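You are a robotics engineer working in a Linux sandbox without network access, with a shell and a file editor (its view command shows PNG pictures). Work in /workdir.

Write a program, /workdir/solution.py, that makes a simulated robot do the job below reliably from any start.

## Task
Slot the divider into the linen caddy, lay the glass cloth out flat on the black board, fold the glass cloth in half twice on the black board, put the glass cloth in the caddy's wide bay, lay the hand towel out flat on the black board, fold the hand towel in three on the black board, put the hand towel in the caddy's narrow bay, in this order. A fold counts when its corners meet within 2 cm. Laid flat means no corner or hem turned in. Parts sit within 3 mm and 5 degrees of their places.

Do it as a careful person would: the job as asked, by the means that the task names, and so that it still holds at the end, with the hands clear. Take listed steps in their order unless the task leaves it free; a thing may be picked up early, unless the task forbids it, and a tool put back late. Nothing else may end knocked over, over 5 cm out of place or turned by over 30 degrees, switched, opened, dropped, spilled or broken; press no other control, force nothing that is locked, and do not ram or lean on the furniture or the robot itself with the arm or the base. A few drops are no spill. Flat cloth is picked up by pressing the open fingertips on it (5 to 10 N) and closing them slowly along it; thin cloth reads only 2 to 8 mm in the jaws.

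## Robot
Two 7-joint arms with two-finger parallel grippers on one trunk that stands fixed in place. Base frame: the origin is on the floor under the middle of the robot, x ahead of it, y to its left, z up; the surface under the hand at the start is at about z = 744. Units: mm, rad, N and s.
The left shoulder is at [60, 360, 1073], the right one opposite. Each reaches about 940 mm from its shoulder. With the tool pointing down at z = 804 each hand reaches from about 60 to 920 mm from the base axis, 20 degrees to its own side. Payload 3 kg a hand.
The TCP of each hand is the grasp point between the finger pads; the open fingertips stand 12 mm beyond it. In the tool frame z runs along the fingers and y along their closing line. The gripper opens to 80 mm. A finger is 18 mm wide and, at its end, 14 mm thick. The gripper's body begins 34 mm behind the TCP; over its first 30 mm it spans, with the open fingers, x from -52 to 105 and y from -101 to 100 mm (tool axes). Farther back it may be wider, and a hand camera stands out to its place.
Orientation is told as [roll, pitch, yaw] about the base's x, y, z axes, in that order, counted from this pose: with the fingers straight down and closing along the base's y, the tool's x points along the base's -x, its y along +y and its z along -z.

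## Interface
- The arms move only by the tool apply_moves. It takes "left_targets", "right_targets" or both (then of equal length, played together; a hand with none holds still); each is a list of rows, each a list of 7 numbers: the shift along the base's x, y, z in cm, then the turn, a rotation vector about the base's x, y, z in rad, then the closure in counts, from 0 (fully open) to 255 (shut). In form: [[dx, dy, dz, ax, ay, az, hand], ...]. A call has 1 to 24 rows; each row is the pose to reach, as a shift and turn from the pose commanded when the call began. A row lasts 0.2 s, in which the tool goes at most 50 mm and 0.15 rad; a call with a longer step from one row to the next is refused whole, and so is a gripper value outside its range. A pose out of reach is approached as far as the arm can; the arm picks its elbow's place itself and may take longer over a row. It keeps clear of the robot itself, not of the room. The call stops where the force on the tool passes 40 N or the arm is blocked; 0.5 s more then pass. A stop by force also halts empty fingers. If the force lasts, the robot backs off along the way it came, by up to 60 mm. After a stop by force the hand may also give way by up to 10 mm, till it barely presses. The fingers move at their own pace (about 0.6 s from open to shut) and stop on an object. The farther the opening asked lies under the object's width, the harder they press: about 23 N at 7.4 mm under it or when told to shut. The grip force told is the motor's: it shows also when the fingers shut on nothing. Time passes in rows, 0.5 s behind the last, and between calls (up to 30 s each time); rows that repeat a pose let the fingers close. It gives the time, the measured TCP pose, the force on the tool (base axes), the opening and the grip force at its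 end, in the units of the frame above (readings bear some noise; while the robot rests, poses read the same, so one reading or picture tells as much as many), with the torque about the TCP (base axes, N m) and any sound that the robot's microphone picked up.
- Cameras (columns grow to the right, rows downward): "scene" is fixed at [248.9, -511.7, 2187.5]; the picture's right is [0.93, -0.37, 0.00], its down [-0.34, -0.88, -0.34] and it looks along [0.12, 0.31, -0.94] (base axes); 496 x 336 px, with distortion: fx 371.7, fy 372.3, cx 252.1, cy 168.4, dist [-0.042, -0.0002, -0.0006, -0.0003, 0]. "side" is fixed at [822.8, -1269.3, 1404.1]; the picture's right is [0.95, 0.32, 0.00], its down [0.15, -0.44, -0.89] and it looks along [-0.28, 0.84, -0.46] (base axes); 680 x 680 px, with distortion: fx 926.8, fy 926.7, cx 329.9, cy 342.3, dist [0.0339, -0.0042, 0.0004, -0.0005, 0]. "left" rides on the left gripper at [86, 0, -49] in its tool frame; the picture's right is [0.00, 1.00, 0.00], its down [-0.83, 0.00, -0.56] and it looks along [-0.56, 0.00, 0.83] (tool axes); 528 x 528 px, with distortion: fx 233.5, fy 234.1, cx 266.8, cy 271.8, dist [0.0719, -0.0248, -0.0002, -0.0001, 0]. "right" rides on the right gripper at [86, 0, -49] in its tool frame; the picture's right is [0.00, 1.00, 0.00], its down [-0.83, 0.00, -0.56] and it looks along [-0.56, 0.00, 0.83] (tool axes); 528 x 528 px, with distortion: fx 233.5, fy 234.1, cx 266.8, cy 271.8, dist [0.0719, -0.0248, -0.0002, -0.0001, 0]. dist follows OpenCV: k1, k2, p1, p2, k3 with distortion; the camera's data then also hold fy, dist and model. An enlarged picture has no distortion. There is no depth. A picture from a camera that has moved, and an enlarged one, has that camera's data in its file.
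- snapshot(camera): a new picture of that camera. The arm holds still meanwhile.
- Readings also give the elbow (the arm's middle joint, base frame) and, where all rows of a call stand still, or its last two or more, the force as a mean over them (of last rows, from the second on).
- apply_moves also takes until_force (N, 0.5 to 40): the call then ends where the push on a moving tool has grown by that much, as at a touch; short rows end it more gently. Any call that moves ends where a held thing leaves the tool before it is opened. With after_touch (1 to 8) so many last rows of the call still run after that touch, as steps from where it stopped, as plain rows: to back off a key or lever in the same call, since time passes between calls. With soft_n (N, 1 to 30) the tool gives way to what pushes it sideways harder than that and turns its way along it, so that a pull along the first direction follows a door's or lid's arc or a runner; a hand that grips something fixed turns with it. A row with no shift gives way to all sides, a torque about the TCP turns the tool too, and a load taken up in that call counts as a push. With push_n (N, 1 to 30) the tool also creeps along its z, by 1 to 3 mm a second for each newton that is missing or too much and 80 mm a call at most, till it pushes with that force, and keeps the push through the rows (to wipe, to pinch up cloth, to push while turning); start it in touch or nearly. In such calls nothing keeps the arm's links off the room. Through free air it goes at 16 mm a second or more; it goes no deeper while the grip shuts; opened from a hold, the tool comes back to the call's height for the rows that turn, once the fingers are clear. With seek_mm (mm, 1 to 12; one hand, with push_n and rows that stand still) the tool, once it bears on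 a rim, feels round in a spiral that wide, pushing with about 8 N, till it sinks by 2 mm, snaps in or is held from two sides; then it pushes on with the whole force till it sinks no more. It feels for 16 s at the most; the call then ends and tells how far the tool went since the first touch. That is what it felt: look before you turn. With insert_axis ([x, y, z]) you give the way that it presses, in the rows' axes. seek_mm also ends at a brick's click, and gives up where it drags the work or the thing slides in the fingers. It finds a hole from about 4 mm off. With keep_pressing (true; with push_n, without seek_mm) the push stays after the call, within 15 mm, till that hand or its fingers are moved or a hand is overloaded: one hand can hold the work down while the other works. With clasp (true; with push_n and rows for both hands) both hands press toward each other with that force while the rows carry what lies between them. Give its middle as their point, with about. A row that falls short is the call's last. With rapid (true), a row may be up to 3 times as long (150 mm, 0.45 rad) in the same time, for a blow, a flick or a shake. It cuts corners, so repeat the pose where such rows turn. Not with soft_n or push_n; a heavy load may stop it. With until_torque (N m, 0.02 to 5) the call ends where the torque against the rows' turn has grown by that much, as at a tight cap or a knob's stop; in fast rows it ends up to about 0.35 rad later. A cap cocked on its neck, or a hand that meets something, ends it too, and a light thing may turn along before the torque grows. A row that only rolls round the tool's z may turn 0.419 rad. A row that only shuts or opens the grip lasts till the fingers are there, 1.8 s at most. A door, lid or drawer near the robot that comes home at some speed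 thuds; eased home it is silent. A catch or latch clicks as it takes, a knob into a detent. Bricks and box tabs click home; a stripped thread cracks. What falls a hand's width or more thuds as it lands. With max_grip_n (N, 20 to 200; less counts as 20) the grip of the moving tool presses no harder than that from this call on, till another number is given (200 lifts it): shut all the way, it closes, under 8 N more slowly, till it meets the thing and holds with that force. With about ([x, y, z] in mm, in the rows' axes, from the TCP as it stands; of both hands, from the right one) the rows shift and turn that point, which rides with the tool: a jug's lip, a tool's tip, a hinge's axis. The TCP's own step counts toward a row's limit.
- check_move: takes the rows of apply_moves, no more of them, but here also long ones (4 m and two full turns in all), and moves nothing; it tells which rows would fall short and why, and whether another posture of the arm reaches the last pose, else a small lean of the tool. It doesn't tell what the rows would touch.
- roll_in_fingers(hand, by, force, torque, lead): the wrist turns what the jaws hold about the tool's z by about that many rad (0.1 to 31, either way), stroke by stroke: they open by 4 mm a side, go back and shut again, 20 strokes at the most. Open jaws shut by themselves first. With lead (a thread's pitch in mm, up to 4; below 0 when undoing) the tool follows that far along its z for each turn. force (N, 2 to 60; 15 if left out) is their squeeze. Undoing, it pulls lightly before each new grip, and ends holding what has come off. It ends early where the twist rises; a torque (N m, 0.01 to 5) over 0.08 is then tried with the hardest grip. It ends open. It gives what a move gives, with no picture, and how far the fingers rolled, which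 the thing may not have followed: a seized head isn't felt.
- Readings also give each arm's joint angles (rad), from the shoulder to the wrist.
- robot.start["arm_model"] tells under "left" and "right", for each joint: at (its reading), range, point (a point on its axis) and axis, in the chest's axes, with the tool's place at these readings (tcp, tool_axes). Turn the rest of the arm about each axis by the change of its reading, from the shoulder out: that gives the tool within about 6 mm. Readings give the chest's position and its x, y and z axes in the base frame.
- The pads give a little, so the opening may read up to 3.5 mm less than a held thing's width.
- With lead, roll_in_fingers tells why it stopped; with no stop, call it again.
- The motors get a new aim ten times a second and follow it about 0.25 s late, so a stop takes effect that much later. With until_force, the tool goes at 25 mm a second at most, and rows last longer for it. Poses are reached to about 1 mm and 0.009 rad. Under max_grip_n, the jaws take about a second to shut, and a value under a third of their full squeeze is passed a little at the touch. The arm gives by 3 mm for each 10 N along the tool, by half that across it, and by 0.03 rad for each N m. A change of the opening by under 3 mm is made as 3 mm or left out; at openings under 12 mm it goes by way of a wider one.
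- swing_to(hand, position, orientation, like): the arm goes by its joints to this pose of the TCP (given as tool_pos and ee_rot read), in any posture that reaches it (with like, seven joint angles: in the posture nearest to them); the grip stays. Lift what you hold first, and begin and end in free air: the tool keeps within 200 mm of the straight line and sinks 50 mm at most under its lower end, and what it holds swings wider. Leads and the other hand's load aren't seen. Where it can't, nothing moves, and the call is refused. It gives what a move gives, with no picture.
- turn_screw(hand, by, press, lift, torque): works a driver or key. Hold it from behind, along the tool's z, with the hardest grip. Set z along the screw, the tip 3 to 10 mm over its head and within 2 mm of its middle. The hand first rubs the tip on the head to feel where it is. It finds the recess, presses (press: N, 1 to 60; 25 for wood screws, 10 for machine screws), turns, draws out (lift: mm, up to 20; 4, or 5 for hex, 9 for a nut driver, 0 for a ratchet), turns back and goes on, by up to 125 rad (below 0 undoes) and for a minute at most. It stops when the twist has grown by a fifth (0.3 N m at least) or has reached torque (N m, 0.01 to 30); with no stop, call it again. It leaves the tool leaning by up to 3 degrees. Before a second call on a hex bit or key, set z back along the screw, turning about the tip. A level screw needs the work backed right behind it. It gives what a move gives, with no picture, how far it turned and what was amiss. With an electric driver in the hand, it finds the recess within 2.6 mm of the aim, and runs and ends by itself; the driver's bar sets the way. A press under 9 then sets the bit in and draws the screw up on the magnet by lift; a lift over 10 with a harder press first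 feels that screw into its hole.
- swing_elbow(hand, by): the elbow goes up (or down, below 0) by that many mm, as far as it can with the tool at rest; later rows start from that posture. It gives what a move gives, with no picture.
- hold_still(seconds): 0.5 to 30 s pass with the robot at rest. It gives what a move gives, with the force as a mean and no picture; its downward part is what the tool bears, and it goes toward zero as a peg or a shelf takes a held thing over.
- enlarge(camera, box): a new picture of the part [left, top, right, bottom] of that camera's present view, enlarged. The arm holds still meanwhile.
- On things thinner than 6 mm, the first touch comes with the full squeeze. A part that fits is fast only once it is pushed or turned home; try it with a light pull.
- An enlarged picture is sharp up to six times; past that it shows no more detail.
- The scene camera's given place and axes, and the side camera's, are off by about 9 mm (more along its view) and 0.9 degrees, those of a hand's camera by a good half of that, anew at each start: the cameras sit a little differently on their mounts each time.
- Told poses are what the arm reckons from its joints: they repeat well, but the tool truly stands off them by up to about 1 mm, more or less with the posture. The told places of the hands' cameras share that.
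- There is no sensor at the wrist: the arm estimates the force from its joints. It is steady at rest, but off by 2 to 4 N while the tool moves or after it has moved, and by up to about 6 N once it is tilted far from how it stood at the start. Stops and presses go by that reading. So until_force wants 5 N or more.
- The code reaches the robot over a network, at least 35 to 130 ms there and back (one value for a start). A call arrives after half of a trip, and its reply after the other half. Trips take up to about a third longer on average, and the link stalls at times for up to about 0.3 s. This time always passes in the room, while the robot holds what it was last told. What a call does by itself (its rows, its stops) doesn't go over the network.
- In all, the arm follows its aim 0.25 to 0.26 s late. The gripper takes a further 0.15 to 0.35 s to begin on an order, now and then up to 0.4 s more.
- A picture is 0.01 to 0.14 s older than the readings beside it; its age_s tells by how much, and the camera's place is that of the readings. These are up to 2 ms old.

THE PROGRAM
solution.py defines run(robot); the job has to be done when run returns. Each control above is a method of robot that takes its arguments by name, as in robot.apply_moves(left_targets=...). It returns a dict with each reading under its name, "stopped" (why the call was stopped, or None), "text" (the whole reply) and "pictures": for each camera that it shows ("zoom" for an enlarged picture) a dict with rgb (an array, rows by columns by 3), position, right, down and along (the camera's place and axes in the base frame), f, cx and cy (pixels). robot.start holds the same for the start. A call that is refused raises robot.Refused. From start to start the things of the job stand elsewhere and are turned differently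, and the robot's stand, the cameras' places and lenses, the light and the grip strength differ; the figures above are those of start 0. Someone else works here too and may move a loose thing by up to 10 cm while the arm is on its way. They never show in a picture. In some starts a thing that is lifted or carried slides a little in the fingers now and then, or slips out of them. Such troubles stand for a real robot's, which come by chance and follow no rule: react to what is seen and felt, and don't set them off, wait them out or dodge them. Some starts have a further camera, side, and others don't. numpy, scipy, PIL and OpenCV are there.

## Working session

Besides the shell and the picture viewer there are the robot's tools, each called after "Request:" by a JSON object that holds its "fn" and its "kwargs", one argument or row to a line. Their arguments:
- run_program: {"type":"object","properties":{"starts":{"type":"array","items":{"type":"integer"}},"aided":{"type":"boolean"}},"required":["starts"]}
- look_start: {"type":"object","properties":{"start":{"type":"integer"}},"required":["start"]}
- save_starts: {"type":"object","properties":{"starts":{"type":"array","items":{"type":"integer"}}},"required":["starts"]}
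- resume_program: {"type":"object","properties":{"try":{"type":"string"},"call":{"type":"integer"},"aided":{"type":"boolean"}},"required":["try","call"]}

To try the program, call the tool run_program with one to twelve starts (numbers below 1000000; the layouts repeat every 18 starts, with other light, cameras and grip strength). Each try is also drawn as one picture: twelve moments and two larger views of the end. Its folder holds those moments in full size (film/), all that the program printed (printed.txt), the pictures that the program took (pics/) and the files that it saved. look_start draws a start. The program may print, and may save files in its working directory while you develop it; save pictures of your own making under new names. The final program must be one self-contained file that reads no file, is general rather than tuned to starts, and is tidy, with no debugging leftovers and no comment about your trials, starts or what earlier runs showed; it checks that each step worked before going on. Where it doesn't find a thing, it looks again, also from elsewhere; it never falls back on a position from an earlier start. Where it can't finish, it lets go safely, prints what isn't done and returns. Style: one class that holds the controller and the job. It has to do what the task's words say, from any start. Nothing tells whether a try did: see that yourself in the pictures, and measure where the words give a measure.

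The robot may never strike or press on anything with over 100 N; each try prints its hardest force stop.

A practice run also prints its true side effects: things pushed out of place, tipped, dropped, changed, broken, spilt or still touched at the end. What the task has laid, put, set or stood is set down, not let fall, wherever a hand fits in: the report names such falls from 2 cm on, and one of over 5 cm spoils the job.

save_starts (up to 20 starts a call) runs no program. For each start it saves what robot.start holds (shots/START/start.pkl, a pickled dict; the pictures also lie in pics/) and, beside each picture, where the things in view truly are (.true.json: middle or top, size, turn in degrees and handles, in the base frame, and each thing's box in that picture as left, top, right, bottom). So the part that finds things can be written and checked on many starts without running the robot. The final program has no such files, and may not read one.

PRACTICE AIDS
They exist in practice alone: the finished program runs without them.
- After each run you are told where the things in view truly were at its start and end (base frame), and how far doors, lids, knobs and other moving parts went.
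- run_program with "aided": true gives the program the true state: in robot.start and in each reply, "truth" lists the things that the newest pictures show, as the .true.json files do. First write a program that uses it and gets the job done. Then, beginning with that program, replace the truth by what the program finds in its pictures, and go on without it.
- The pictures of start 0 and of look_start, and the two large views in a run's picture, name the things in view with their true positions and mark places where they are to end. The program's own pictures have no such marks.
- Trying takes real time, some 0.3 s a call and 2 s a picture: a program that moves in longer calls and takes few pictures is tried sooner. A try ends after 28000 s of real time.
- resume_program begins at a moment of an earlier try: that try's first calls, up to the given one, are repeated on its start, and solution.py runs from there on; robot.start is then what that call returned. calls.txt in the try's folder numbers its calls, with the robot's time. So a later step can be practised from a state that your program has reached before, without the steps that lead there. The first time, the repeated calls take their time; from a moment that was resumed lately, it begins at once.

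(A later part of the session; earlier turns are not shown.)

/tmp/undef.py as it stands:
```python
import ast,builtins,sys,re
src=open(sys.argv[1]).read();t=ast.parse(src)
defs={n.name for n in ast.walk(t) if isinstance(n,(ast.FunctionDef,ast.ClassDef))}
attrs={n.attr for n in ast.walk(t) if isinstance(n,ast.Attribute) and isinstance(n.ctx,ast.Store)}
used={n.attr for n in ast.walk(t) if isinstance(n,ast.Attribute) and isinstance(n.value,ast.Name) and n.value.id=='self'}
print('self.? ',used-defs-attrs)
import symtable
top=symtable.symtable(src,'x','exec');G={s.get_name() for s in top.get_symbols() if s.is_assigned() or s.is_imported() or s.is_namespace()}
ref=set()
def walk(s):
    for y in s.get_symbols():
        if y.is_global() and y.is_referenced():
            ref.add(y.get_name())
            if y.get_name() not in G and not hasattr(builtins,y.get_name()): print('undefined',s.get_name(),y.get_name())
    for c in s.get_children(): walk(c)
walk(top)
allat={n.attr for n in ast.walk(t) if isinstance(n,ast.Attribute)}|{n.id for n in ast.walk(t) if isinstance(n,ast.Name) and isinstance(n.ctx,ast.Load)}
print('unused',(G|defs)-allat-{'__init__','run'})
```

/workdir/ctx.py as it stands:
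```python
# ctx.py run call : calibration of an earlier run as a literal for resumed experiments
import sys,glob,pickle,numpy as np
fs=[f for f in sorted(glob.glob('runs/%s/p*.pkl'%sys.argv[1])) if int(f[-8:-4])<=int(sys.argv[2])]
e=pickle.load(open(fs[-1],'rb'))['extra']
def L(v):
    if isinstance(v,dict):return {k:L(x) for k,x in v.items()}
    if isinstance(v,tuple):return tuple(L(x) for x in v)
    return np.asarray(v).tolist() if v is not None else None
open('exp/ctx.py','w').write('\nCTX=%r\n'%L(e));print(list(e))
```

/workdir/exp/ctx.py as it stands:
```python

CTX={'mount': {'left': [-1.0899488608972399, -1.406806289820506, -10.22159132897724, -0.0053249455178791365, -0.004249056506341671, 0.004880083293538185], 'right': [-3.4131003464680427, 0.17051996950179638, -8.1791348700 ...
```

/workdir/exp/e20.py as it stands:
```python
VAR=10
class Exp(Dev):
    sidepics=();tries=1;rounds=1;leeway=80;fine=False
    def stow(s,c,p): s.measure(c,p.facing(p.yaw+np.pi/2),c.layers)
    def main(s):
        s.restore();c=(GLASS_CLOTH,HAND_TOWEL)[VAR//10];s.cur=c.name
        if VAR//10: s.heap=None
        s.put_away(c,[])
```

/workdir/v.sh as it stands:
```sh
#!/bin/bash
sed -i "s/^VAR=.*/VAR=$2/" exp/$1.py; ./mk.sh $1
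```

```bash
cd /workdir && cat src/g_fold.py src/i_job.py src/z_run.py src/dev.py
```

```text
    # ------------------------------------------------------------------ folding

    def measure(self, cloth, frame, layers):
        """The outline and the corners of a folded cloth that should have the size of a footprint and lie about there."""
        outline = self.find_cloth(cloth, frame.middle, 380.0, layers)
        corners, blunt = outline.corners(frame.yaw)
        errors = side_lengths(corners) - np.tile(frame.size, 2)
        self.dbg("measured", outline=outline.points, layers=layers, size=frame.size, errors=errors, blunt=blunt, strays=outline.strays(corners), corners=corners.round().tolist())
        if np.abs(errors * (2, 1, 2, 1)).max() > self.leeway or outline.strays(corners) > self.leeway * 0.4:
            raise Trouble("the %s isn't folded true" % cloth.name)
        return outline, corners

    def approach(self, cloth, outline, plan, wary):
        """Take the hands over their nips; if wary, False where the cloth no longer lies within its outline."""
        if self.travel(self.over(plan.nips, plan.poses, 135)):
            return False
        shown = np.concatenate([outline.edges_shown(self.picture(hand), cloth) for hand in plan.nips])
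        self.dbg("pair", shown=np.mean(shown), count=len(shown), nips={h: tuple(n) for h, n in plan.nips.items()})
        return not wary or np.sum(~shown) <= 0.2 * len(shown)

    def shove(self, cloth, frame, layers, toward, plan_next, bar=np.inf):
        """Slide a folded cloth toward a place, as far as the board goes and turned as best suits the next step.

        Returns its new footprint; None, with nothing moved, if the next step wouldn't cost less than a bar there.
        """
        best = bar, None
        for swing in sorted(np.arange(6, -7, -1) * 0.29, key=abs):
            goal = Frame(self.board.middle, frame.yaw + swing, frame.size)
            room = self.board.size / 2 - 32 - np.abs(self.board.local(goal.corners())).max(axis=0)
            if 0.2 * abs(swing) < best[0] and room.min() >= 0:
                goal = goal._replace(middle=self.board.world(np.clip(self.board.local(toward), -room, room)))
                plans = [plan_next(goal._replace(yaw=goal.yaw + play)) for play in (-0.12, 0.12)]
                cost = 0.2 * abs(swing) + max(plan.cost if plan else np.inf for plan in plans)
                best = (cost, goal) if cost < best[0] - 0.05 else best
        if best[1]:
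            self.slide(*(f._replace(middle=f.world((-25, 0))) for f in (frame, best[1])), layers * cloth.layer / 2)
        elif bar == np.inf:
            raise Trouble("the %s can't be brought within reach" % cloth.name)
        return best[1]

    def arch_stages(self, arch):
        """The stages over the fold, halfway down, just short of the goals, and on them; None for one out of reach."""
        for back, up, tilt in ((0.95 * arch.rise, 0.92 * arch.rise, arch.peek), (0.45 * arch.rise, 0.6 * arch.rise, arch.peek),
                               (14.0, 14.0, arch.peek), (0.0, 0.0, 0.0)):
            points = {h: goal + at_height(-back * arch.way, up) for h, goal in arch.goals.items()}
            yield self.stance(points, arch.yaws, lean=lean_toward(tilt * arch.way))

    def fold_options(self, cloth, near, far, insets, layers, shift):
        """The ways to bring two corners, one for each hand, toward two others so that so many layers result.

        The cloth is lifted whole and its free end laid down where the held one lay, or by a shift further in;
        the hands lay the lower part and come back with the upper. The held hem thus keeps its upper side up
        and drops flat when it is let go. Only the last of three parts is turned over where it lies.
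        """
        held, short_of = layers // 2, (cloth.long / 3 + 3) * (cloth.layers - layers == 1)
        span, across = np.mean([far[h] - near[h] for h in HANDS], axis=0), unit(near["left"] - near["right"])
        length, bite, z = np.linalg.norm(span), (cloth.bite, DOUBLE_BITE)[held - 1], loft(cloth, layers)
        rise, drop = (length - short_of) / 2 - bite - 2, length - bite
        if layers == 3:
            inward = way = unit(span)
            far, throw, z = {h: far[h] - PINCH_DRAW * way for h in HANDS}, HEM_THROW, z + HEM_FOOT
            lifts = (34.0, 48.0), (0.7 * rise, z + 0.85 * rise)
        else:
            inward = unit(span - (span @ across) * across)
            way, far, throw = -inward, {h: near[h] + shift * inward for h in HANDS}, bite + 2 * held - 3
            lifts = ((34.0, 48.0), (0.25 * drop, 0.6 * drop), (shift, 0.92 * drop), (shift - 70, drop + 20), (shift - 60, drop - 3),
                     (shift + 65, drop - 45), (shift + drop - rise - 35, rise + 40))
        after = Frame.around([at - back * way for at in far.values() for back in (0, (length + short_of) / 2)], angle_of(way))
        nips = {h: Nip.at_edge(near[h] - SIDE[h] * insets[h] * across, inward, bite, held * cloth.layer, 7.0) for h in HANDS}
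        runs = {h: (far[h] - nips[h].at) @ way - short_of - throw for h in HANDS}
        goals = {h: at_height(nips[h].at + runs[h] * way - SIDE[h] * HEM_SLACK * across, BOARD_Z + z) for h in HANDS}
        for cost, poses in self.pinch_stances(nips, held * cloth.layer):
            yaws = {h: poses[h].yaw for h in HANDS}
            arch = Arch(goals, way, rise, yaws, 0.3 * (short_of > 0))
            beyond = self.stance({h: goals[h] + (at_height(60 * way, -8.0) if layers == 3 else at_height(25 * way, 0.0)) for h in HANDS}, yaws)
            up = beyond and [self.stance({h: at_height(nips[h].at + ahead * inward, BOARD_Z + height) for h in HANDS}, yaws)
                             for ahead, height in lifts]
            if beyond and all(up) and all(self.arch_stages(arch)):
                cost += sum(0.2 * SIDE[h] * heading(yaws[h]) @ across + 0.2 + 2 * np.linalg.norm(beyond[h].lean) for h in HANDS)
                cost += max(60 - min(self.arm_gap(poses), self.arm_gap(beyond)), 0) / 40
                cost += max(self.board.outside(after.corners()).max() + 45, 0) / 100
                yield Fold(cost, near, nips, poses, up, arch, far, after, layers)

    def plan_fold(self, cloth, corners, layers):
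        """The best fold into so many layers across the side between the first two corners; None if there is none.

        Before a fold into four layers that side is the crease. A fold into three carries the second corner toward
        the first; any other may go either way.
        """
        insets = np.repeat((CREASE_INSET, HEM_INSET + 8) if layers == 4 else (HEM_INSET, HEM_INSET), 2)
        ends, options = [[1, 2], [2, 1]] + [[0, 3], [3, 0]] * (layers != 3), []
        for end, shift in product(np.array(ends), (0.0,) if layers == 3 else (0.0, 45.0, 90.0)):
            if abs(wrap(angle_of(corners[end[0]] - corners[end[1]]) - 1.25)) < 1.7:
                near, far, inset = (dict(zip(HANDS, pair)) for pair in (corners[end], corners[end ^ 1], insets[end]))
                options += self.fold_options(cloth, near, far, inset, layers, shift)
        return min(options, key=lambda plan: plan.cost, default=None)

    def stays_behind(self, hand, cloth, plan):
        """Whether a hand that has lifted a corner still sees cloth where that lay."""
        view, inward = self.picture(hand), unit(plan.near[OTHER[hand]] - plan.near[hand])
        patch = plan.near[hand] + np.arange(-4.0, 8.0)[:, None, None] * plan.nips[hand].closing + np.arange(32.0, 52.0)[:, None] * inward
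        there, beside = (cloth_shade(view.colours(patch - aside * inward, BOARD_Z), cloth) for aside in (0.0, 66.0))
        self.dbg("behind", hand=hand, shade=np.percentile(there - np.median(beside), [10, 40, 60, 90]).round(2).tolist(), w=self.width(hand), f=self.state[hand + "_finger_force"])
        return np.mean(there > np.median(beside) + 0.4) > 0.4

    def take_corners(self, cloth, plan):
        """Pinch two corners with all their layers and lift them a little; False if they lie on the board again."""
        if not self.pinch(plan.nips, plan.poses, 4.0, at_height(8 * plan.nips["left"].closing, 25)):
            return False
        self.move(plan.up[:1], 24.0)
        if all(map(self.holds, HANDS)) and not (plan.layers == 4 and any(self.stays_behind(h, cloth, plan) for h in HANDS)):
            return True
        self.put_back(plan.nips, plan.poses)
        return False

    def corner_shift(self, hand, cloth, expected, way, across):
        """How far from where it is expected a hand's camera sees a corner, ahead and to the left; nan if unseen."""
        view = self.picture(hand)
        view.last_row = 0.3
        return corner_seen(view, cloth, self.board, expected, np.array([way, SIDE[hand] * across])) * (1, SIDE[hand])

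    def fold(self, cloth, outline, plan, wary):
        """Carry two corners over, steering by the two that stay; False if it hasn't taken them up."""
        if not (self.approach(cloth, outline, plan, wary) and self.take_corners(cloth, plan)):
            return False
        arch, way = plan.arch, plan.arch.way
        across = normal_of(way) * np.sign(normal_of(way) @ (plan.far["left"] - plan.far["right"]))
        offsets = {h: at_height(plan.far[h], outline.z) - arch.goals[h] for h in HANDS}
        stages = list(self.arch_stages(arch))
        self.move(plan.up[1:4], 34.0)
        self.dbg("taut")
        for look in range(4):
            if not all(map(self.holds, HANDS)) or self.move(stages[1:3] if look else plan.up[4:] + stages[:1], 24.0):
                raise Trouble("the %s has slipped or caught" % cloth.name)
            seen = np.array([self.corner_shift(h, cloth, arch.goals[h] + offsets[h], way, across) for h in HANDS])
            self.dbg("fold top", seen=seen.tolist())
            ahead, aside = np.nan_to_num(np.where(np.isnan(seen), seen[::-1], seen)).T
            arch = arch._replace(goals={h: arch.goals[h] + at_height(ahead[k] * way + aside.mean() * across, 0.0)
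                                        for k, h in enumerate(HANDS)})
            stages = [new or old for new, old in zip(self.arch_stages(arch), stages)]
            if look and ahead.max() < 10:
                break
        self.move(stages[3:], 15.0)
        self.dbg("fold down", way=way, w=[self.width(h) for h in HANDS])
        if plan.layers == 3:
            self.lay_hem(way, (19.0, 8.0), 40.0, (56.0, 8.0))
        else:
            self.let_go(HANDS, opening=76.0)
        self.held = list(plan.after.corners()[::3]) * 3
        return True

    def fold_again(self, cloth, sheet):
        """Make the second fold of a cloth that lies about a footprint, its hems ahead.

        Returns the packet's footprint, with its first side leading to an end that has only hems.
        """
        for attempt in range(8):
            outline, corners = self.measure(cloth, sheet, 2)
            sheet = Frame.through(corners)._replace(size=sheet.size)
            corners = np.roll(corners, int(cloth is GLASS_CLOTH), axis=0)
            plan = self.plan_fold(cloth, corners, cloth.layers) if self.board.outside(corners).max() < -10 else None
            self.log("second fold", plan and plan.cost)
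            lying, bar = Frame.through(corners), plan.cost - (2.0 if attempt or cloth is HAND_TOWEL else 0.1) if plan else np.inf
            goal = self.shove(cloth, lying, 2, BETWEEN_HANDS, lambda frame: self.plan_fold(cloth, frame.corners(), cloth.layers), bar)
            if goal:
                sheet = Frame(goal.middle, sheet.yaw + goal.yaw - lying.yaw, sheet.size)
            elif self.fold(cloth, outline, plan, attempt % 3 < 2):
                return plan.after.facing(sheet.yaw + np.pi / 2 * (cloth is HAND_TOWEL))
        raise Trouble("the %s can't be taken up for its second fold" % cloth.name)

    # ------------------------------------------------------------------ the job

    def release(self):
        """Park the empty hands, and set down whatever the others still hold."""
        holding = list(filter(self.holds, HANDS))
        for hand in set(HANDS).difference(holding):
            if self.tcp(hand)[2] < TRAVEL_Z:
                self.let_go([hand])
            if holding:
                self.move([{hand: self.rest_pose(hand)}])
        if holding:
            self.set_down(holding)

    def put_away(self, cloth, done):
        """Spread, fold and stow a cloth, beginning anew if a step has gone wrong; done counts the steps that hold."""
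        near, before = None, len(done)
        for attempt in range(self.rounds):
            del done[before:]
            self.arm_room = ARM_GAP
            try:
                outline, first = self.spread(cloth, near)
                done.append("spread")
                near = outline.middle
                if self.fold(cloth, outline, first, attempt % 3 < 2):
                    packet = self.fold_again(cloth, first.after)
                    done.append("folded")
                    self.stow(cloth, packet)
                    done.append("stowed")
                    return
            except (Trouble, self.robot.Refused) as trouble:
                self.log("TROUBLE", trouble)
                near = None
                self.release()
        raise Trouble("the %s has been tried %d times" % (cloth.name, attempt + 1))

    def work(self):
        done = []
        try:
            self.find_workplace()
            self.fit_divider()
            done.append("fitted")
            for cloth in (GLASS_CLOTH, HAND_TOWEL):
                self.heap = None
                self.put_away(cloth, done)
            self.travel({})
        except (Trouble, self.robot.Refused) as trouble:
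            print("Stopped because %s. Not done: %s." % (trouble, "; ".join(STEPS[len(done):])))
            self.release()
            self.travel({})


def run(robot):
    LinenJob(robot).work()

import time, pickle, traceback, json
SX=[565.0,598.6,427.3,406.1,672.8,473.4,507.5,462.2,483.9,519.6,600.4,652.7,624.2,567.9,403.9,617.8,408.6,547.0]
np.set_printoptions(precision=1,suppress=True,linewidth=200)
CAP=[1e9]
class Spy:
    def __init__(s,robot):
        s.r=robot;s.start=robot.start;s.Refused=robot.Refused;s.truth={};s.n=0;s.t0=time.time();s.t=robot.start.get('time_s',0);s.f=open('log.txt','w');s.g=open('texts.txt','w');s.last=robot.start;s.note(robot.start)
    def note(s,o):
        for x in o.get('truth') or []: s.truth[x['name']]=x
        if 'time_s' in o: s.t=o['time_s'];s.last=o
    def log(s,*a): print('[%d %.0f|%.0f]'%(s.n,s.t,time.time()-s.t0),*a,file=s.f,flush=True)
    def __getattr__(s,name):
        def call(**kw):
            if time.time()-s.t0>CAP[0]: raise TimeoutError
            o=getattr(s.r,name)(**kw);s.n+=1;s.note(o)
            print('#',s.n,name,{k:(v if 'targets' not in k else (len(v),np.round(v[-1],2).tolist())) for k,v in kw.items()},'\n',o['text'],file=s.g,flush=True)
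            for n in('glass cloth','hand towel'):
                if n in s.truth: print('T',n,s.truth[n]['own_corners'],file=s.g,flush=True)
            if o.get('stopped'): s.log('STOPPED',o['stopped'])
            for c,p in (o.get('pictures') or {}).items():
                q=dict(p);q['rgb']=cv2.imencode('.png',p['rgb'][:,:,::-1])[1]
                pickle.dump(dict(pic=q,cam=kw.get('camera'),truth=s.truth,state={k:v for k,v in s.last.items() if k not in('pictures','truth','text','arm_model')},extra=s.extra()),open('p%04d.pkl'%s.n,'wb'))
            return o
        return call
class Dev(LinenJob):
    def __init__(s,robot):
        spy=Spy(robot);spy.extra=lambda:{k:(tuple(v) if isinstance(v,tuple) else v) for k,v in vars(s).items() if k in('mount','board','caddy','table','slot','tint','heap')}
        if 'arm_model' not in robot.start:
            spy.start=dict(robot.hold_still(seconds=.5));spy.note(spy.start);spy.start['arm_model']={h:{'point':[[60,360*SIDE[h],0]]} for h in HANDS}
        super().__init__(spy);s.log=spy.log;s.T=spy.truth
        s.k=int(np.argmin(np.abs(np.array(SX)-spy.start['left_tool_pos'][0])))
    fine=False;flipcost=.8;more=1.;tries=7;rounds=3;leeway=40;cur='glass cloth';sidepics=()
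    def dbg(s,tag,**kw):
        if tag in('tilted','opened','stroked'):
            if not s.fine:return
            s.robot.snapshot(camera='left')
        t=s.T.get(s.cur)
        s.log('DBG',tag,{k:(round(v,2) if isinstance(v,float) else v) for k,v in kw.items() if k not in('outline','tips','nips','cloth','corners')},*( (np.array(t['own_corners']).astype(int).tolist(),t['lies_open']) if t else ()))
        pickle.dump(dict(tag=tag,n=s.robot.n,truth=t,**kw),open('d%04d_%s.pkl'%(s.robot.n,tag.replace(' ','_')),'wb'))
        if tag in s.sidepics:
            hs=[h for h in HANDS if s.opening[h]==0] or HANDS;c=np.mean([s.tcp(h) for h in hs],0)
            s.zoom(c-[0,0,(c[2]-BOARD_Z)/4],max(130,.6*(c[2]-BOARD_Z),np.linalg.norm(s.tcp(hs[0])-c)+50))
    def put_away(s,c,d): s.cur=c.name;return super().put_away(c,d)
    def restore(s):
        for k,v in CTX.items():
            if isinstance(v,tuple): v=Frame(np.array(v[0]),v[1],np.array(v[2]))
            elif isinstance(v,dict): v={a:np.array(b) for a,b in v.items()}
            setattr(s,k,v)
        s.tint=s.tint or {c:np.ones(3) for c in('left','right','scene')};s.slot=s.slot or 23.
        for h in HANDS:
            s.opening[h]=0. if s.width(h)<16 else s.width(h)
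    def zoom(s,at,r=110,cam='side'):
        try:
            if not hasattr(s,'sv'): s.sv=View(s.robot.snapshot(camera=cam)['pictures'][cam])
            s.enlarged(cam,s.sv,np.array([at[:2],at[:2]]),np.array([at[2]-r*.6,at[2]+r*.3]),r)
        except Exception: pass
    def jaws(s,hs=HANDS,r=95):
        for h in hs: s.robot.enlarge(camera=h,box=[264-r,375-r,264+r,375+r])
    def own(s,n): return np.array(s.T[n]['own_corners'])
def run(robot):
    j=Exp(robot)
    try: j.main()
    except Exception: j.log('EXC',traceback.format_exc())
    j.log('END')
def _see(s,tag,pic=True):
    if not pic: s.robot.snapshot(camera='scene')
    else:
        hs=s.watch;c=np.mean([s.tcp(h) for h in hs],0);s.zoom(at_height(c,min(c[2],790)),70 if len(hs)==1 else np.linalg.norm(s.tcp(hs[0])-c)+30)
    s.dbg('see',what=tag,at=[fingertips(s.pose(h)).round() for h in HANDS])
Dev.see=_see;Dev.watch=HANDS
```

```bash
cd /workdir && cat src/f_spread.py
```

```text
    # ------------------------------------------------------------------ spreading

    def room(self, xy, overhang=25.0):
        """How far points are from the caddy, the other cloth and from hanging too far over the table's edge."""
        gaps = [overhang - self.table.outside(xy), self.caddy.outside(xy)]
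        return np.min(gaps + [self.heap.outside(xy) - 30] if self.heap else gaps, axis=0)

    def strain(self, hand, xy):
        """How far points on the table lie outside the ring in which a hand works upright."""
        span = np.linalg.norm(xy - self.shoulder[hand][:2], axis=-1)
        return np.maximum(span - 760, 0) + np.maximum(305 - span, 0)

    def pair_strain(self, left, right):
        """The same for both hands at once, and how far each is in the way of the other's arm."""
        total = 0.0
        for hand, own, other in (("left", left, right), ("right", right, left)):
            arm = own - self.shoulder[hand][:2]
            wrist = own - 220 * arm / np.linalg.norm(arm, axis=-1, keepdims=True)
            total += self.strain(hand, own) + 0.5 * np.maximum(190 - np.linalg.norm(other - wrist, axis=-1), 0)
        return total

    def plan_place(self, depth, width, final):
        """Where to lay a sheet: its first side leads away from the robot, and each hand reaches its two corners.

        A final place has to be on the board; at any other, one of the sheet's ends should suit both hands.
        """
        ticks = np.linspace(-1, 1, 41) * (100 if final else 200)
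        middles = self.board.world(np.stack(np.meshgrid(ticks, ticks), -1).reshape(-1, 1, 2))
        best = None
        for turned in np.arange(-14, 17) * 0.05:
            sheet = Frame(np.zeros(2), self.board.yaw + turned, np.array([depth, width]))
            corners = middles + sheet.corners()
            grips = middles + sheet._replace(size=sheet.size - (16, 2 * HEM_INSET)).corners()
            rim = np.concatenate([corners, (corners + np.roll(corners, 1, axis=1)) / 2], axis=1)
            overhang = self.board.outside(corners)
            room = np.concatenate([self.room(rim), self.room(corners[:, ::3] - 60 * sheet.axes[0], np.inf) + 30], axis=1)
            strain = np.concatenate([self.strain("right", grips[:, :2]), self.strain("left", grips[:, 2:])], axis=1)
            cost = ((strain ** 2).sum(axis=1) / 80 + 0.3 * np.maximum(60 - room, 0).max(axis=1)
                    + 0.03 * np.linalg.norm(middles[:, 0] - self.board.middle, axis=1))
            if final:
                cost += (0.02 * np.maximum(overhang + 35, 0) ** 2 + 10 * np.maximum(overhang + 18, 0)).sum(axis=1)
                cost += 30 * abs(turned - 0.05) + 3 * np.maximum(np.abs(self.board.local(corners[:, ::3])[..., 1]) - 175, 0).sum(axis=1)
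            else:
                cost += 0.002 * (np.maximum(overhang + 25, 0) ** 2).sum(axis=1) + 2 * np.maximum(50 - room, 0).sum(axis=1)
                cost += np.min([self.pair_strain(grips[:, a], grips[:, a ^ 1]) for a in range(4)], axis=0) + 8 * abs(turned)
            if best is None or cost.min() < best[0]:
                best = cost.min(), sheet._replace(middle=middles[np.argmin(cost), 0])
        return best[1]

    def plan_trail(self, hand, length):
        """Where one hand starts and ends drawing the cloth out, so that each end comes to lie by one hand."""
        ticks = np.arange(-300, 301, 20.0)
        middles = self.board.world(np.stack(np.meshgrid(ticks, ticks), -1).reshape(-1, 1, 2))
        best = None
        for turned in np.arange(0, 8) * 0.1:
            way = SIDE[hand] * normal_of(heading(self.board.yaw + turned))
            line = middles + np.linspace(-length / 2, length / 2, 7)[:, None] * way
            start = line[:, 0] - 70 * way
            cost = (self.strain(hand, line[:, -1]) + self.strain(OTHER[hand], line[:, 0])
                    + 3 * np.maximum(np.linalg.norm(start - self.shoulder[hand][:2], axis=1) - 840, 0)
                    + np.maximum(150 - self.room(line), 0).sum(axis=1) / 2 + np.maximum(50 - self.room(start), 0)
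                    + 0.2 * np.linalg.norm(middles[:, 0] - self.board.middle, axis=1) + 20 * turned)
            k = np.argmin(cost)
            if best is None or cost[k] < best[0]:
                best = cost[k], start[k], line[k, -1]
        return best[1:]

    def set_down(self, hands, away=(0.0, 0.0)):
        """Let go; what still hangs from the hands is first taken over the board and lowered onto it."""
        if any(self.holds(h) and self.tcp(h)[2] > BOARD_Z + 80 for h in hands):
            shift = at_height(self.board.middle - np.mean([self.tcp(h)[:2] for h in hands], axis=0), 0.0)
            self.move([{h: Pose(self.tcp(h) + shift) for h in hands},
                       {h: Pose(at_height(self.tcp(h) + shift, RIM_Z - 10)) for h in hands}], 35.0)
        self.let_go(hands, away)

    def trail(self, cloth, hand):
        """Lift the cloth by the tip that a hand holds and draw it out, so that a corner trails; returns where to."""
        length = np.hypot(cloth.long, cloth.short) - 20
        start, end = self.plan_trail(hand, length)
        top, pose = BOARD_Z + length + 20, self.pose(hand)
        twist = np.clip(pose.yaw - self.bearing(hand, pose.at), -1.2, 1.2)
        points = [at_height(0.8 * pose.at[:2] + 0.2 * start, top - 100), at_height(start, top), at_height(start, top - 40),
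                  at_height(end + 0.15 * (start - end), BOARD_Z + 70), at_height(end, BOARD_Z + 22)]
        self.move([{hand: Pose(at, self.bearing(hand, at) + twist)} for at in points], 42.0)
        self.set_down([hand], 15 * unit(end - start))
        return end + unit(start - end) * length / 2

    def fetch(self, cloth, outline):
        """Take a cloth out of the caddy by the part that is farthest from its edges and the walls; returns where to."""
        hand, ring = self.hand_for(self.caddy.middle), outline.points.astype(np.float32)
        spots = [bay.world(np.array(share) * (bay.size / 2 - (75, 25))) for bay in map(self.bay, (GLASS_CLOTH, HAND_TOWEL))
                 for share in product(np.linspace(-1, 1, 7), repeat=2)]
        nips = {hand: Nip(max(spots, key=lambda xy: cv2.pointPolygonTest(ring, xy.tolist(), True)), self.caddy.axes[0], 70.0)}
        for _, poses in sorted(self.pinch_stances(nips, 10.0), key=lambda option: option[0])[:1]:
            if not self.travel(self.over(nips, poses, 90)) and self.pinch(nips, poses, 40.0, 160 * UP):
                return self.trail(cloth, hand)
        return outline.middle

    def clear_heap(self):
        """Slide the waiting cloth to the left if it lies on the board; True if so."""
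        overlap = self.board.size[1] / 2 - self.board.local(self.heap.world(self.heap.size / 2 * ROUND))[:, 1].min()
        if overlap > 25:
            start = self.heap._replace(yaw=self.bearing("left", self.heap.middle))
            self.slide(start, start._replace(middle=start.middle + (overlap + 90) * self.board.axes[1]), 12.0)
        return overlap > 25

    def plan_single(self, cloth, outline, tips):
        """How one hand best takes the tip that is likeliest a corner: the tip, its nip and the pose."""
        options = [((0.4 + tip.square + 0.5 * (tip.angle < 1.3) + 0.003 * np.linalg.norm(tip.at - outline.middle))
                    * np.exp(-0.3 * tip.misses - 0.25 * cost - 0.03 * abs(poses[hand].yaw - self.bearing(hand, tip.at))
                             - 0.002 * self.strain(hand, self.board.middle)), [tip], {hand: nip}, poses)
                   for tip in tips for nip in self.nips(cloth, outline, tip) for hand in HANDS
                   for cost, poses in self.pinch_stances({hand: nip}, cloth.layer)]
        if not options:
            raise Trouble("no part of the %s can be pinched" % cloth.name)
        return max(options, key=lambda option: option[0])[1:]

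    def held_stance(self, points, yaws):
        """A stance for hands that hold cloth, with yaws as near to the wanted ones as the wrists allow."""
        twists = {h: SIDE[h] * (yaws[h] - self.bearing(h, points[h])) for h in points}
        return self.stance(points, {h: yaws[h] + SIDE[h] * (np.clip(twists[h], YAW_RANGE[0] + 0.05, YAW_RANGE[1] - 0.05) - twists[h])
                                    for h in points})

    def plan_hang(self, poses, stretch, place, low):
        """The stages from two pinches up till the cloth hangs free, those that lay it on a place, and their cost.

        It is laid along the place's first side, and dragged a little as it touches, which turns its lowest hem out.
        The fingertips end so low over the board.
        """
        first = {h: fingertips(poses[h])[:2] for h in HANDS}
        centre, across = (first["left"] + first["right"]) / 2, first["left"] - first["right"]
        swing = wrap(wrap(place.yaw, np.pi) + np.pi / 2 - angle_of(across))
        drop, end = place.size[0] - HEM_LIP, place.size[0] / 2 - HEM_LIP

        def stage(middle, z, share=1.0):
            half = (np.linalg.norm(across) + share * stretch) / 2 * heading(angle_of(across) + share * swing)
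            return self.held_stance({h: at_height(middle + SIDE[h] * half, BOARD_Z + z) for h in HANDS},
                                    {h: poses[h].yaw + share * swing for h in HANDS})

        for drag in (100.0, 75.0, 50.0, 30.0, 10.0):
            touch = end - drop - drag - 10
            start = place.world([(touch - 25, side * place.size[1] / 2) for side in (1, -1)])
            if (start[:, 0].min() > 215 and all(np.linalg.norm(xy - self.shoulder[h][:2]) > 240 for h, xy in product(HANDS, start))
                    and stage(start.mean(axis=0), drop + 30) and stage(place.world((touch, 0)), drop)):
                break
        up = [stage(centre + share * (start.mean(axis=0) - centre), rise * (drop + 30), share)
              for share, rise in ((0.0, 0.25), (0.15, 0.65), (0.4, 0.9), (0.7, 1.0), (1.0, 1.0))]
        down = [stage(place.world((x, 0)), z)
                for x, z in ((touch, drop), (touch + 45 + drag, drop - 45), (end - 40, low + 28), (end, low))]
        if not all(up + down):
            return None, None, np.inf
        wrung = max(abs(poses[h].yaw + swing - last[h].yaw) for h in HANDS for last in down)
        return up, down, 1.5 * wrung + 0.3 * abs(swing) + (100 - drag) / 200

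    def plan_pair(self, cloth, outline, tips, length, place):
        """How to hang the cloth by two tips that are at most a length apart, and lay it on a place; or None."""
        choices = []
        for left, right in (tips, tips[::-1]):
            across = unit(left.at - right.at)
            if abs(wrap(angle_of(across) - np.pi / 2)) < 2.0:
                choices += [({"left": a, "right": b}, across) for a in self.nips(cloth, outline, left, -across)
                            for b in self.nips(cloth, outline, right, across)]
        slack = np.clip(length - np.linalg.norm(tips[0].at - tips[1].at), 0, 15)
        best, oblong = None, outline.is_oblong(cloth)
        for nips, across in sorted(choices, key=lambda choice: sum(nip.cost for nip in choice[0].values())):
            if best and sum(nip.cost for nip in nips.values()) > best.cost - 0.3:
                break
            gathered = sum(0.3 * nip.opening * abs(nip.closing @ across) for nip in nips.values())
            ahead = (outline.middle - tips[0].at) @ normal_of(across) < 0
            lays = [(place, ahead or not oblong)] + [(place.facing(place.yaw + np.pi), False)] * int(ahead and oblong)
            for (cost, poses), (lay, flips) in product(self.pinch_stances(nips, cloth.layer), lays):
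                cost += self.flipcost * (flips and oblong) + max(60 - self.arm_gap(poses), 0) / 40
                if best is None or cost < best.cost:
                    up, down, awkward = self.plan_hang(poses, slack - gathered, lay, (HEM_FOOT if flips else 4) + 0.7 * cloth.layer)
                    if up and (best is None or cost + awkward < best.cost):
                        best = Hang(cost + awkward, tips, nips, poses, up, down, lay, flips)
        return best

    def hang_out(self, cloth, plan):
        """Lift the cloth by what the two hands hold and lay it down; returns where it is then."""
        self.move(plan.up)
        if all(map(self.holds, HANDS)):
            self.dbg("taut")
            self.move(plan.down, 34.0)
        holding = [h for h in HANDS if self.holds(h)]
        if len(holding) == 1 and self.tcp(holding[0])[2] > TRAVEL_Z:
            self.move([{OTHER[holding[0]]: self.rest_pose(OTHER[holding[0]])}])
            return self.trail(cloth, holding[0])
        way, again = plan.place.axes[0], min(count_near(self.held, tip.at) for tip in plan.tips)
        self.held = list(plan.place.corners()[1:3]) * (1 + again)
        where = (self.tcp("left") + self.tcp("right"))[:2] / 2 - 0.45 * plan.place.size[0] * way
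        self.log("laid", plan.place, [(self.width(h), np.linalg.norm(self.pose(h).lean)) for h in HANDS])
        if self.tcp("left")[2] > RIM_Z or not plan.flips:
            self.set_down(HANDS)
        elif all(abs(self.axes(h)[:2, 1] @ way) > 0.7 for h in HANDS):
            self.lay_hem(way, (12.0, 4.0), 19.0, (33.0, 12.0))
        else:
            self.move([self.shifted(HANDS, at_height(10 * way, -10))])
            self.set_down(HANDS, 12 * way)
        return where if holding else None

    def flat_corners(self, cloth, outline):
        """The cloth's corners if it lies flat with all its corners and hems out, else None."""
        corners, blunt = outline.corners(self.board.yaw)
        sides = side_lengths(corners)
        errors = sides - np.roll([cloth.long, cloth.short] * 2, int(sides[0] < sides[1]))
        skew = np.linalg.norm(corners[0] - corners[2]) - np.linalg.norm(corners[1] - corners[3])
        self.log("flat?", errors, skew, blunt, outline.strays(corners), outline.area / cloth.long / cloth.short, self.board.outside(outline.points).max())
        if (-16 < errors.min() and errors.max() < 18 and abs(skew) < 20 and blunt < 7 and outline.strays(corners) < 18
                and outline.area > 0.95 * cloth.long * cloth.short):
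            return corners
        return None

    def likely_hems(self, cloth, outline, tips):
        """Pairs of tips that a whole, uncovered hem seems to join: (likelihood, the two tips, the hem's length)."""
        oblong = outline.is_oblong(cloth)

        def corner_like(tip):
            least = 0.6 if tip.angle < 1.4 else 0.35 if tip.angle < 1.8 else 0.25 if oblong else 0.08
            return (least + (1 - least) * tip.square) * np.exp(-0.3 * tip.misses)

        for one, two in combinations(tips, 2):
            for length in (cloth.short, cloth.long):
                error = np.linalg.norm(one.at - two.at) - length
                leeway = 20 if error > 0 else 14 + 24 * (2 - one.square - two.square)
                odds = corner_like(one) * corner_like(two) * np.exp(-(error / leeway) ** 2)
                if odds > 0.02:
                    shown = trace_edge(outline.view, one.at, two.at, BOARD_Z + cloth.layer, 8)[1]
                    odds *= np.exp(-np.sum(~shown) / 6)
                    if odds > (0.02 if oblong else 0.1):
                        yield odds, (one, two), length

    def best_hang(self, cloth, outline, pairs):
        """The most promising way to hang the cloth, of pairs as likely_hems gives them; or None."""
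        places, best = {}, (0.0, None)
        for odds, tips, length in sorted(pairs, key=lambda pair: -pair[0]):
            if odds > best[0]:
                if length not in places:
                    places[length] = self.plan_place(cloth.long if length == cloth.short else cloth.short, min(length, cloth.long + 50),
                                                     length == cloth.short)
                plan = self.plan_pair(cloth, outline, tips, length, places[length])
                self.log("option", odds, [t.at for t in tips], length, plan and plan.cost)
                if plan and odds * np.exp(-0.15 * plan.cost) > best[0]:
                    best = odds * np.exp(-0.15 * plan.cost), plan
        return best[1]

    def spread(self, cloth, near=None):
        """Lay a cloth out flat on the board, where it can be folded; returns its outline and the first fold.

        A heap is drawn out by one tip and then stretched between its two ends, which bares a hem. Hung by the
        corners of a bare hem, the cloth falls open; the last time, that is a short hem.
        """
        shunned, trailed, most_open, stalled = [], False, 0.0, 0
        for attempt in range(self.tries):
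            outline = self.find_cloth(cloth, near)
            if self.heap and attempt % 3 == 0 and self.clear_heap():
                continue
            corners = self.flat_corners(cloth, outline)
            tips = [tip._replace(misses=count_near(shunned, tip.at)) for tip in outline.tips(outline.is_oblong(cloth))
                    if self.caddy.outside(tip.at) > 15]
            if not tips or self.caddy.outside(outline.middle) < 0:
                near, trailed, most_open = self.fetch(cloth, outline), True, 0.0
                continue
            self.dbg("look", outline=outline.points, tips=[(t.at, unit(t.edges[0] + t.edges[1]), t.square) for t in tips], cloth=cloth.name)
            if corners is not None and self.board.outside(outline.points).max() < 0:
                plan = self.plan_fold(cloth, np.roll(corners, np.argmax(side_lengths(corners)), axis=0), 2)
                self.log("first fold", plan and plan.cost)
                if plan:
                    return outline, plan
            share = outline.area / (cloth.long * cloth.short)
            stalled = 0 if share > min(1.05 * most_open, 0.8) else stalled + 1
            most_open = max(most_open, share)
            stale, lengthy = (0.35, 0.15) if outline.is_oblong(cloth) else (0.5, 0.5)
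            pairs = [(odds * lengthy ** (length == cloth.long) * stale ** sum(count_near(self.held, tip.at) for tip in pair), pair, length)
                     for odds, pair, length in self.likely_hems(cloth, outline, tips) if stalled < 2]
            if trailed:
                ends = sorted(combinations(tips, 2), key=lambda p: -np.linalg.norm(p[0].at - p[1].at) - 25 * (p[0].square + p[1].square))
                pairs += [(odds, pair, np.hypot(cloth.long, cloth.short)) for odds, pair in zip((0.2, 0.12), ends)]
            hang = self.best_hang(cloth, outline, pairs)
            tried, nips, poses = hang[1:4] if hang else self.plan_single(cloth, outline, tips)
            self.dbg("pair", nips={h: tuple(n) for h, n in nips.items()})
            if self.travel(self.over(nips, poses, 70)) or not self.pinch(nips, poses, 4.0 if share > 0.7 else 9.0,
                                                                         (30 if hang else 100) * UP):
                shunned, near = shunned + [tip.at for tip in tried], outline.middle
            elif hang:
                shunned, near, trailed = [], self.hang_out(cloth, hang), False
            else:
                shunned, self.held, near, trailed, most_open = [], [], self.trail(cloth, *nips), True, 0.0
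        raise Trouble("the %s would not lie flat" % cloth.name)
```

```bash
cd /workdir && cat src/h_stow.py; sed -n 146,180p src/c_motion.py
```

```text
    # ------------------------------------------------------------------ stowing

    def bay(self, cloth):
        """The floor of the wide bay for the glass cloth, of the narrow one for the towel."""
        side = np.sign(self.slot) * (-1 if cloth is GLASS_CLOTH else 1)
        inner = CADDY_SIZE / 2 - CADDY_WALL
        near, far = self.slot + side * DIVIDER_SIZE[1] / 2, side * inner[1]
        return Frame(self.caddy.world((0, (near + far) / 2)), self.caddy.yaw, np.array([2 * inner[0], abs(far - near)]))

    def laying_stages(self, hand, cloth, length, way, yaw):
        """The stages that lay a hanging packet along its bay, in about a direction; None if they are out of reach."""
        bay = self.bay(cloth).facing(angle_of(way))
        yaw, drop = yaw + wrap(bay.yaw - angle_of(way)), length - RIDGE + 10
        end = min(length / 2, bay.size[0] / 2 - 39)
        foot, low = end - drop - 10, cloth.layers * cloth.layer
        path = (foot, drop + 90), (foot, drop + 8), (foot + 55, drop - 25), (end - 20, low + 28), (end, low)
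        stages = [self.stance({hand: at_height(bay.world((x, 0)), CADDY_FLOOR_Z + z)}, {hand: yaw}) for x, z in path]
        return stages if all(stages) else None

    def plan_carry(self, cloth, packet, bite=RIDGE):
        """How to take a folded cloth by an end that has only hems and lay it in its bay; None if it can't be done."""
        hand, length, options = self.hand_for(self.caddy.middle), packet.size[0], []
        thickness = 0.7 * cloth.layers * cloth.layer
        for held in [packet] + [packet.facing(packet.yaw + np.pi)] * (cloth is HAND_TOWEL):
            nips = {hand: Nip.at_edge(held.world((length / 2, 0)), -held.axes[0], bite, thickness + 1, 8.0)}
            for cost, poses in self.pinch_stances(nips, thickness):
                up = [self.stance({hand: at_height(held.world((x, 0)), z)}, {hand: poses[hand].yaw}) for x, z in
                      ((length / 2 - 17, BOARD_Z + 10), (length / 2 - 87, BOARD_Z + 110), (-0.25 * length, RIM_Z + length - 20))]
                for way, laps in product(np.outer((1, -1), self.caddy.axes[0]), (-1, 0, 1)):
                    swing = wrap(angle_of(way) - held.yaw) + 2 * np.pi * laps
                    down = abs(swing) < 4 and all(up) and self.laying_stages(hand, cloth, length, way, poses[hand].yaw + swing)
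                    if down:
                        leans = sum(np.linalg.norm(stage[hand].lean) for stage in up + down + down[-1:] * 3)
                        options.append(Carry(cost + 0.15 * abs(swing) + leans / 2, held, nips, poses, up, way, poses[hand].yaw + swing))
        return min(options, key=lambda plan: plan.cost, default=None)

    def take_packet(self, cloth, plan):
        """Pinch up a packet's end and lift it; False, with the packet lying as before, if too little is held."""
        (hand,), out = plan.nips, plan.packet.axes[0]
        if not self.pinch(plan.nips, plan.poses, 7.0, at_height(-16 * out, 50)):
            return False
        self.dbg("peeled", w=self.width(hand))
        if self.width(hand) > 0.5 * cloth.layers * cloth.layer:
            return True
        self.move(plan.up[:1], 20.0)
        self.open_ridge(hand, out)
        return False

    def open_ridge(self, hand, way):
        """Let go of a ridge at a packet's end: the finger at the hems stays, and the other draws the cloth back flat."""
        self.grip([hand], [0.0] * 3, push_n=3.0)
        pose, width = self.pose(hand), self.width(hand)
        self.dbg("carry", z=fingertips(pose)[2], f=self.force(hand))
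        stages = [{hand: pose._replace(at=pose.at - at_height(gap / 2 * way, 0.5), opening=min(width + gap, 80.0))}
                  for gap in np.linspace(10, RIDGE, 7)]
        self.move(stages[:1] * 2)
        self.move(stages[1:])
        self.dbg("carry", z=fingertips(pose)[2], f=self.force(hand))
        self.move([self.shifted([hand], 100 * UP)])

    def lay_packet(self, cloth, plan):
        """Carry the packet over its bay, follow the caddy if that has been moved, and lay the packet down."""
        (hand,), length = plan.nips, plan.packet.size[0]
        stages = self.laying_stages(hand, cloth, length, plan.way, plan.yaw)
        self.move(plan.up[1:], 30.0)
        for _ in range(3):
            self.move(stages[:1], 30.0)
            if not self.holds(hand):
                raise Trouble("the %s has slipped" % cloth.name)
            view = self.picture(hand)
            caddy, support = fit_box(view, self.caddy, (110.0, 40.0, 10.0, 4.0), CADDY_LOOKS)
            self.dbg("carry", w=self.width(hand), shift=caddy.middle - self.caddy.middle, support=support.tolist())
            if support.max(axis=1).min() < 8 or np.abs(caddy.corners() - self.caddy.corners()).max() < 9:
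                break
            self.caddy = caddy
            stages = self.laying_stages(hand, cloth, length, plan.way, plan.yaw) or stages
        self.go(stages[1:], 20.0)
        self.open_ridge(hand, plan.way)

    def check_stowed(self, cloth, packet):
        """Make sure that the packet lies within its bay and has kept its shape."""
        self.find_caddy()
        bay = self.bay(cloth)
        outline = Outline.find(self.look_along(self.hand_for(bay.middle), bay), cloth, self.table, self.caddy, cloth.layers)
        self.dbg("stowed", over=outline and bay.outside(outline.points).max(), size=outline and Frame.around(outline.points, bay.yaw).size, was=packet.size, area=outline and outline.area / packet.size.prod())
        if outline is None or bay.outside(outline.points).max() > 16 or not 0.85 < outline.area / packet.size.prod() < 1.2:
            raise Trouble("the %s doesn't lie folded in its bay" % cloth.name)

    def stow(self, cloth, packet):
        """Put a folded cloth into its bay; how much of its end is taken changes from one try to the next."""
        size = packet.size
        for attempt, more in enumerate((2, 10, 6) * 3):
            self.find_caddy()
            outline, corners = self.measure(cloth, packet._replace(size=size).facing(packet.yaw + np.pi / 2), cloth.layers)
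            packet = Frame.through(corners).facing(packet.yaw)
            plan = self.plan_carry(cloth, packet, RIDGE + more)
            if plan is None or self.board.outside(corners).max() > -5:
                toward = self.board.world(np.clip(self.board.local(self.caddy.middle), (0, -60), 60))
                packet = self.shove(cloth, packet, cloth.layers, toward, lambda goal: self.plan_carry(cloth, goal))
            elif self.approach(cloth, outline, plan, attempt % 3 < 2) and self.take_packet(cloth, plan):
                self.lay_packet(cloth, plan)
                return self.check_stowed(cloth, packet)
        raise Trouble("the folded %s can't be taken up whole" % cloth.name)
            self.sunk[hand] = GIVE * max(self.push(hand), 0) * ("push_n" in options and not self.state["stopped"])
        return self.state["stopped"]

    def leg(self, hand, start, end, count):
        """Rows that lead from one pose to the next."""
        rest = start.lean - self.lean_for(hand, start.at) if end.lean is None else None
        rows = []
        for t in np.arange(count + 1) / count:
            at = start.at + t * (end.at - start.at)
            if end.lean is None:
                lean = self.lean_for(hand, at) + (1 - t) * rest
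            else:
                lean = start.lean + t * (end.lean - start.lean)
            rows.append((at, tool_axes(start.yaw + t * (end.yaw - start.yaw), lean), end.opening))
        return rows, end._replace(lean=lean)

    def move(self, stages, pace=44.0, **options):
        """Lead hands through stages of {hand: pose}, at so many mm a row. Returns why it stopped, if it did."""
        rapid = pace > 46
        turn_pace = 0.36 if rapid else 0.135
        now = {hand: self.pose(hand) for hand in stages[0]}
        rows = {hand: [] for hand in now}
        for stage in stages:
            goals = {hand: Pose(now[hand].at if goal.at is None else np.asarray(goal.at, float),
                                now[hand].yaw if goal.yaw is None else goal.yaw,
                                now[hand].opening if goal.opening is None else goal.opening, goal.lean)
                     for hand, goal in stage.items()}
            count = max(1, *(int(np.ceil(np.linalg.norm(goals[h].at - now[h].at) / pace)) for h in now))
            while True:
                legs = {hand: self.leg(hand, now[hand], goals[hand], count) for hand in now}
                widest = max(np.linalg.norm(turn_between(a[1], b[1]))
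                             for part, _ in legs.values() for a, b in zip(part, part[1:]))
                if widest <= turn_pace:
                    break
                count = max(count + 1, int(count * widest / turn_pace))
```

```bash
cd /workdir && cp exp/ctx27.txt exp/ctx.py && sed -i 's/sidepics=();tries=1;/sidepics=("taut","fold down");tries=1;/' exp/e20.py && ./v.sh e20 0 && python3 /tmp/undef.py solution.py
```

```text
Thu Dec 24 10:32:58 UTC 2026
self.?  {'yaw', 'flipcost', 'closing', 'leeway', 'at', 'tries', 'rounds'}
unused {'work', '__getattr__', 'jaws', 'json'}
```

Request:
{"fn": "resume_program", "kwargs": {
  "try": "022_start27",
  "call": 137,
  "aided": true
}}

```text
start 27: the program ran to its end; ended at 336 s after 66 calls; force stops 0; side effects: none; picture: runs/083_start27/film.png
truly, at the start (base frame, mm): divider middle [741.0, -730.0, 766.0], turned 18.0 degrees; glass cloth middle [471.0, 39.0, 774.0], its own corners [[492.0, 18.0, 741.0], [493.0, -76.0, 757.0], [534.0, 0.0, 755.0], [405.0, 177.0, 741.0]], 16% lying open; black board top [575.0, -322.0, 744.0], turned -90.0 degrees; caddy's wide bay top [480.0, -836.0, 746.0], turned -90.0 degrees; hand towel middle [689.0, 56.0, 761.0], its own corners [[715.0, 52.0, 743.0], [744.0, -43.0, 765.0], [772.0, 33.0, 761.0], [710.0, 181.0, 746.0]], 31% lying open; caddy's narrow bay top [480.0, -651.0, 746.0], turned -90.0 degrees; linen caddy middle [480.0, -755.0, 767.0], turned -90.0 degrees
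truly, at the end (base frame, mm): divider middle [479.0, -733.0, 772.0], turned 90.0 degrees; glass cloth middle [513.0, -306.0, 749.0], its own corners [[390.0, -249.0, 750.0], [402.0, -288.0, 750.0], [402.0, -281.0, 770.0], [394.0, -257.0, 745.0]], 27% lying open; black board top [575.0, -322.0, 744.0], turned -90.0 degrees; caddy's wide bay top [478.0, -836.0, 746.0], turned -90.0 degrees; hand towel middle [689.0, 56.0, 761.0], its own corners [[715.0, 52.0, 743.0], [744.0, -43.0, 765.0], [772.0, 33.0, 761.0], [710.0, 181.0, 746.0]], 31% lying open; caddy's narrow bay top [478.0, -651.0, 746.0], turned -90.0 degrees
```

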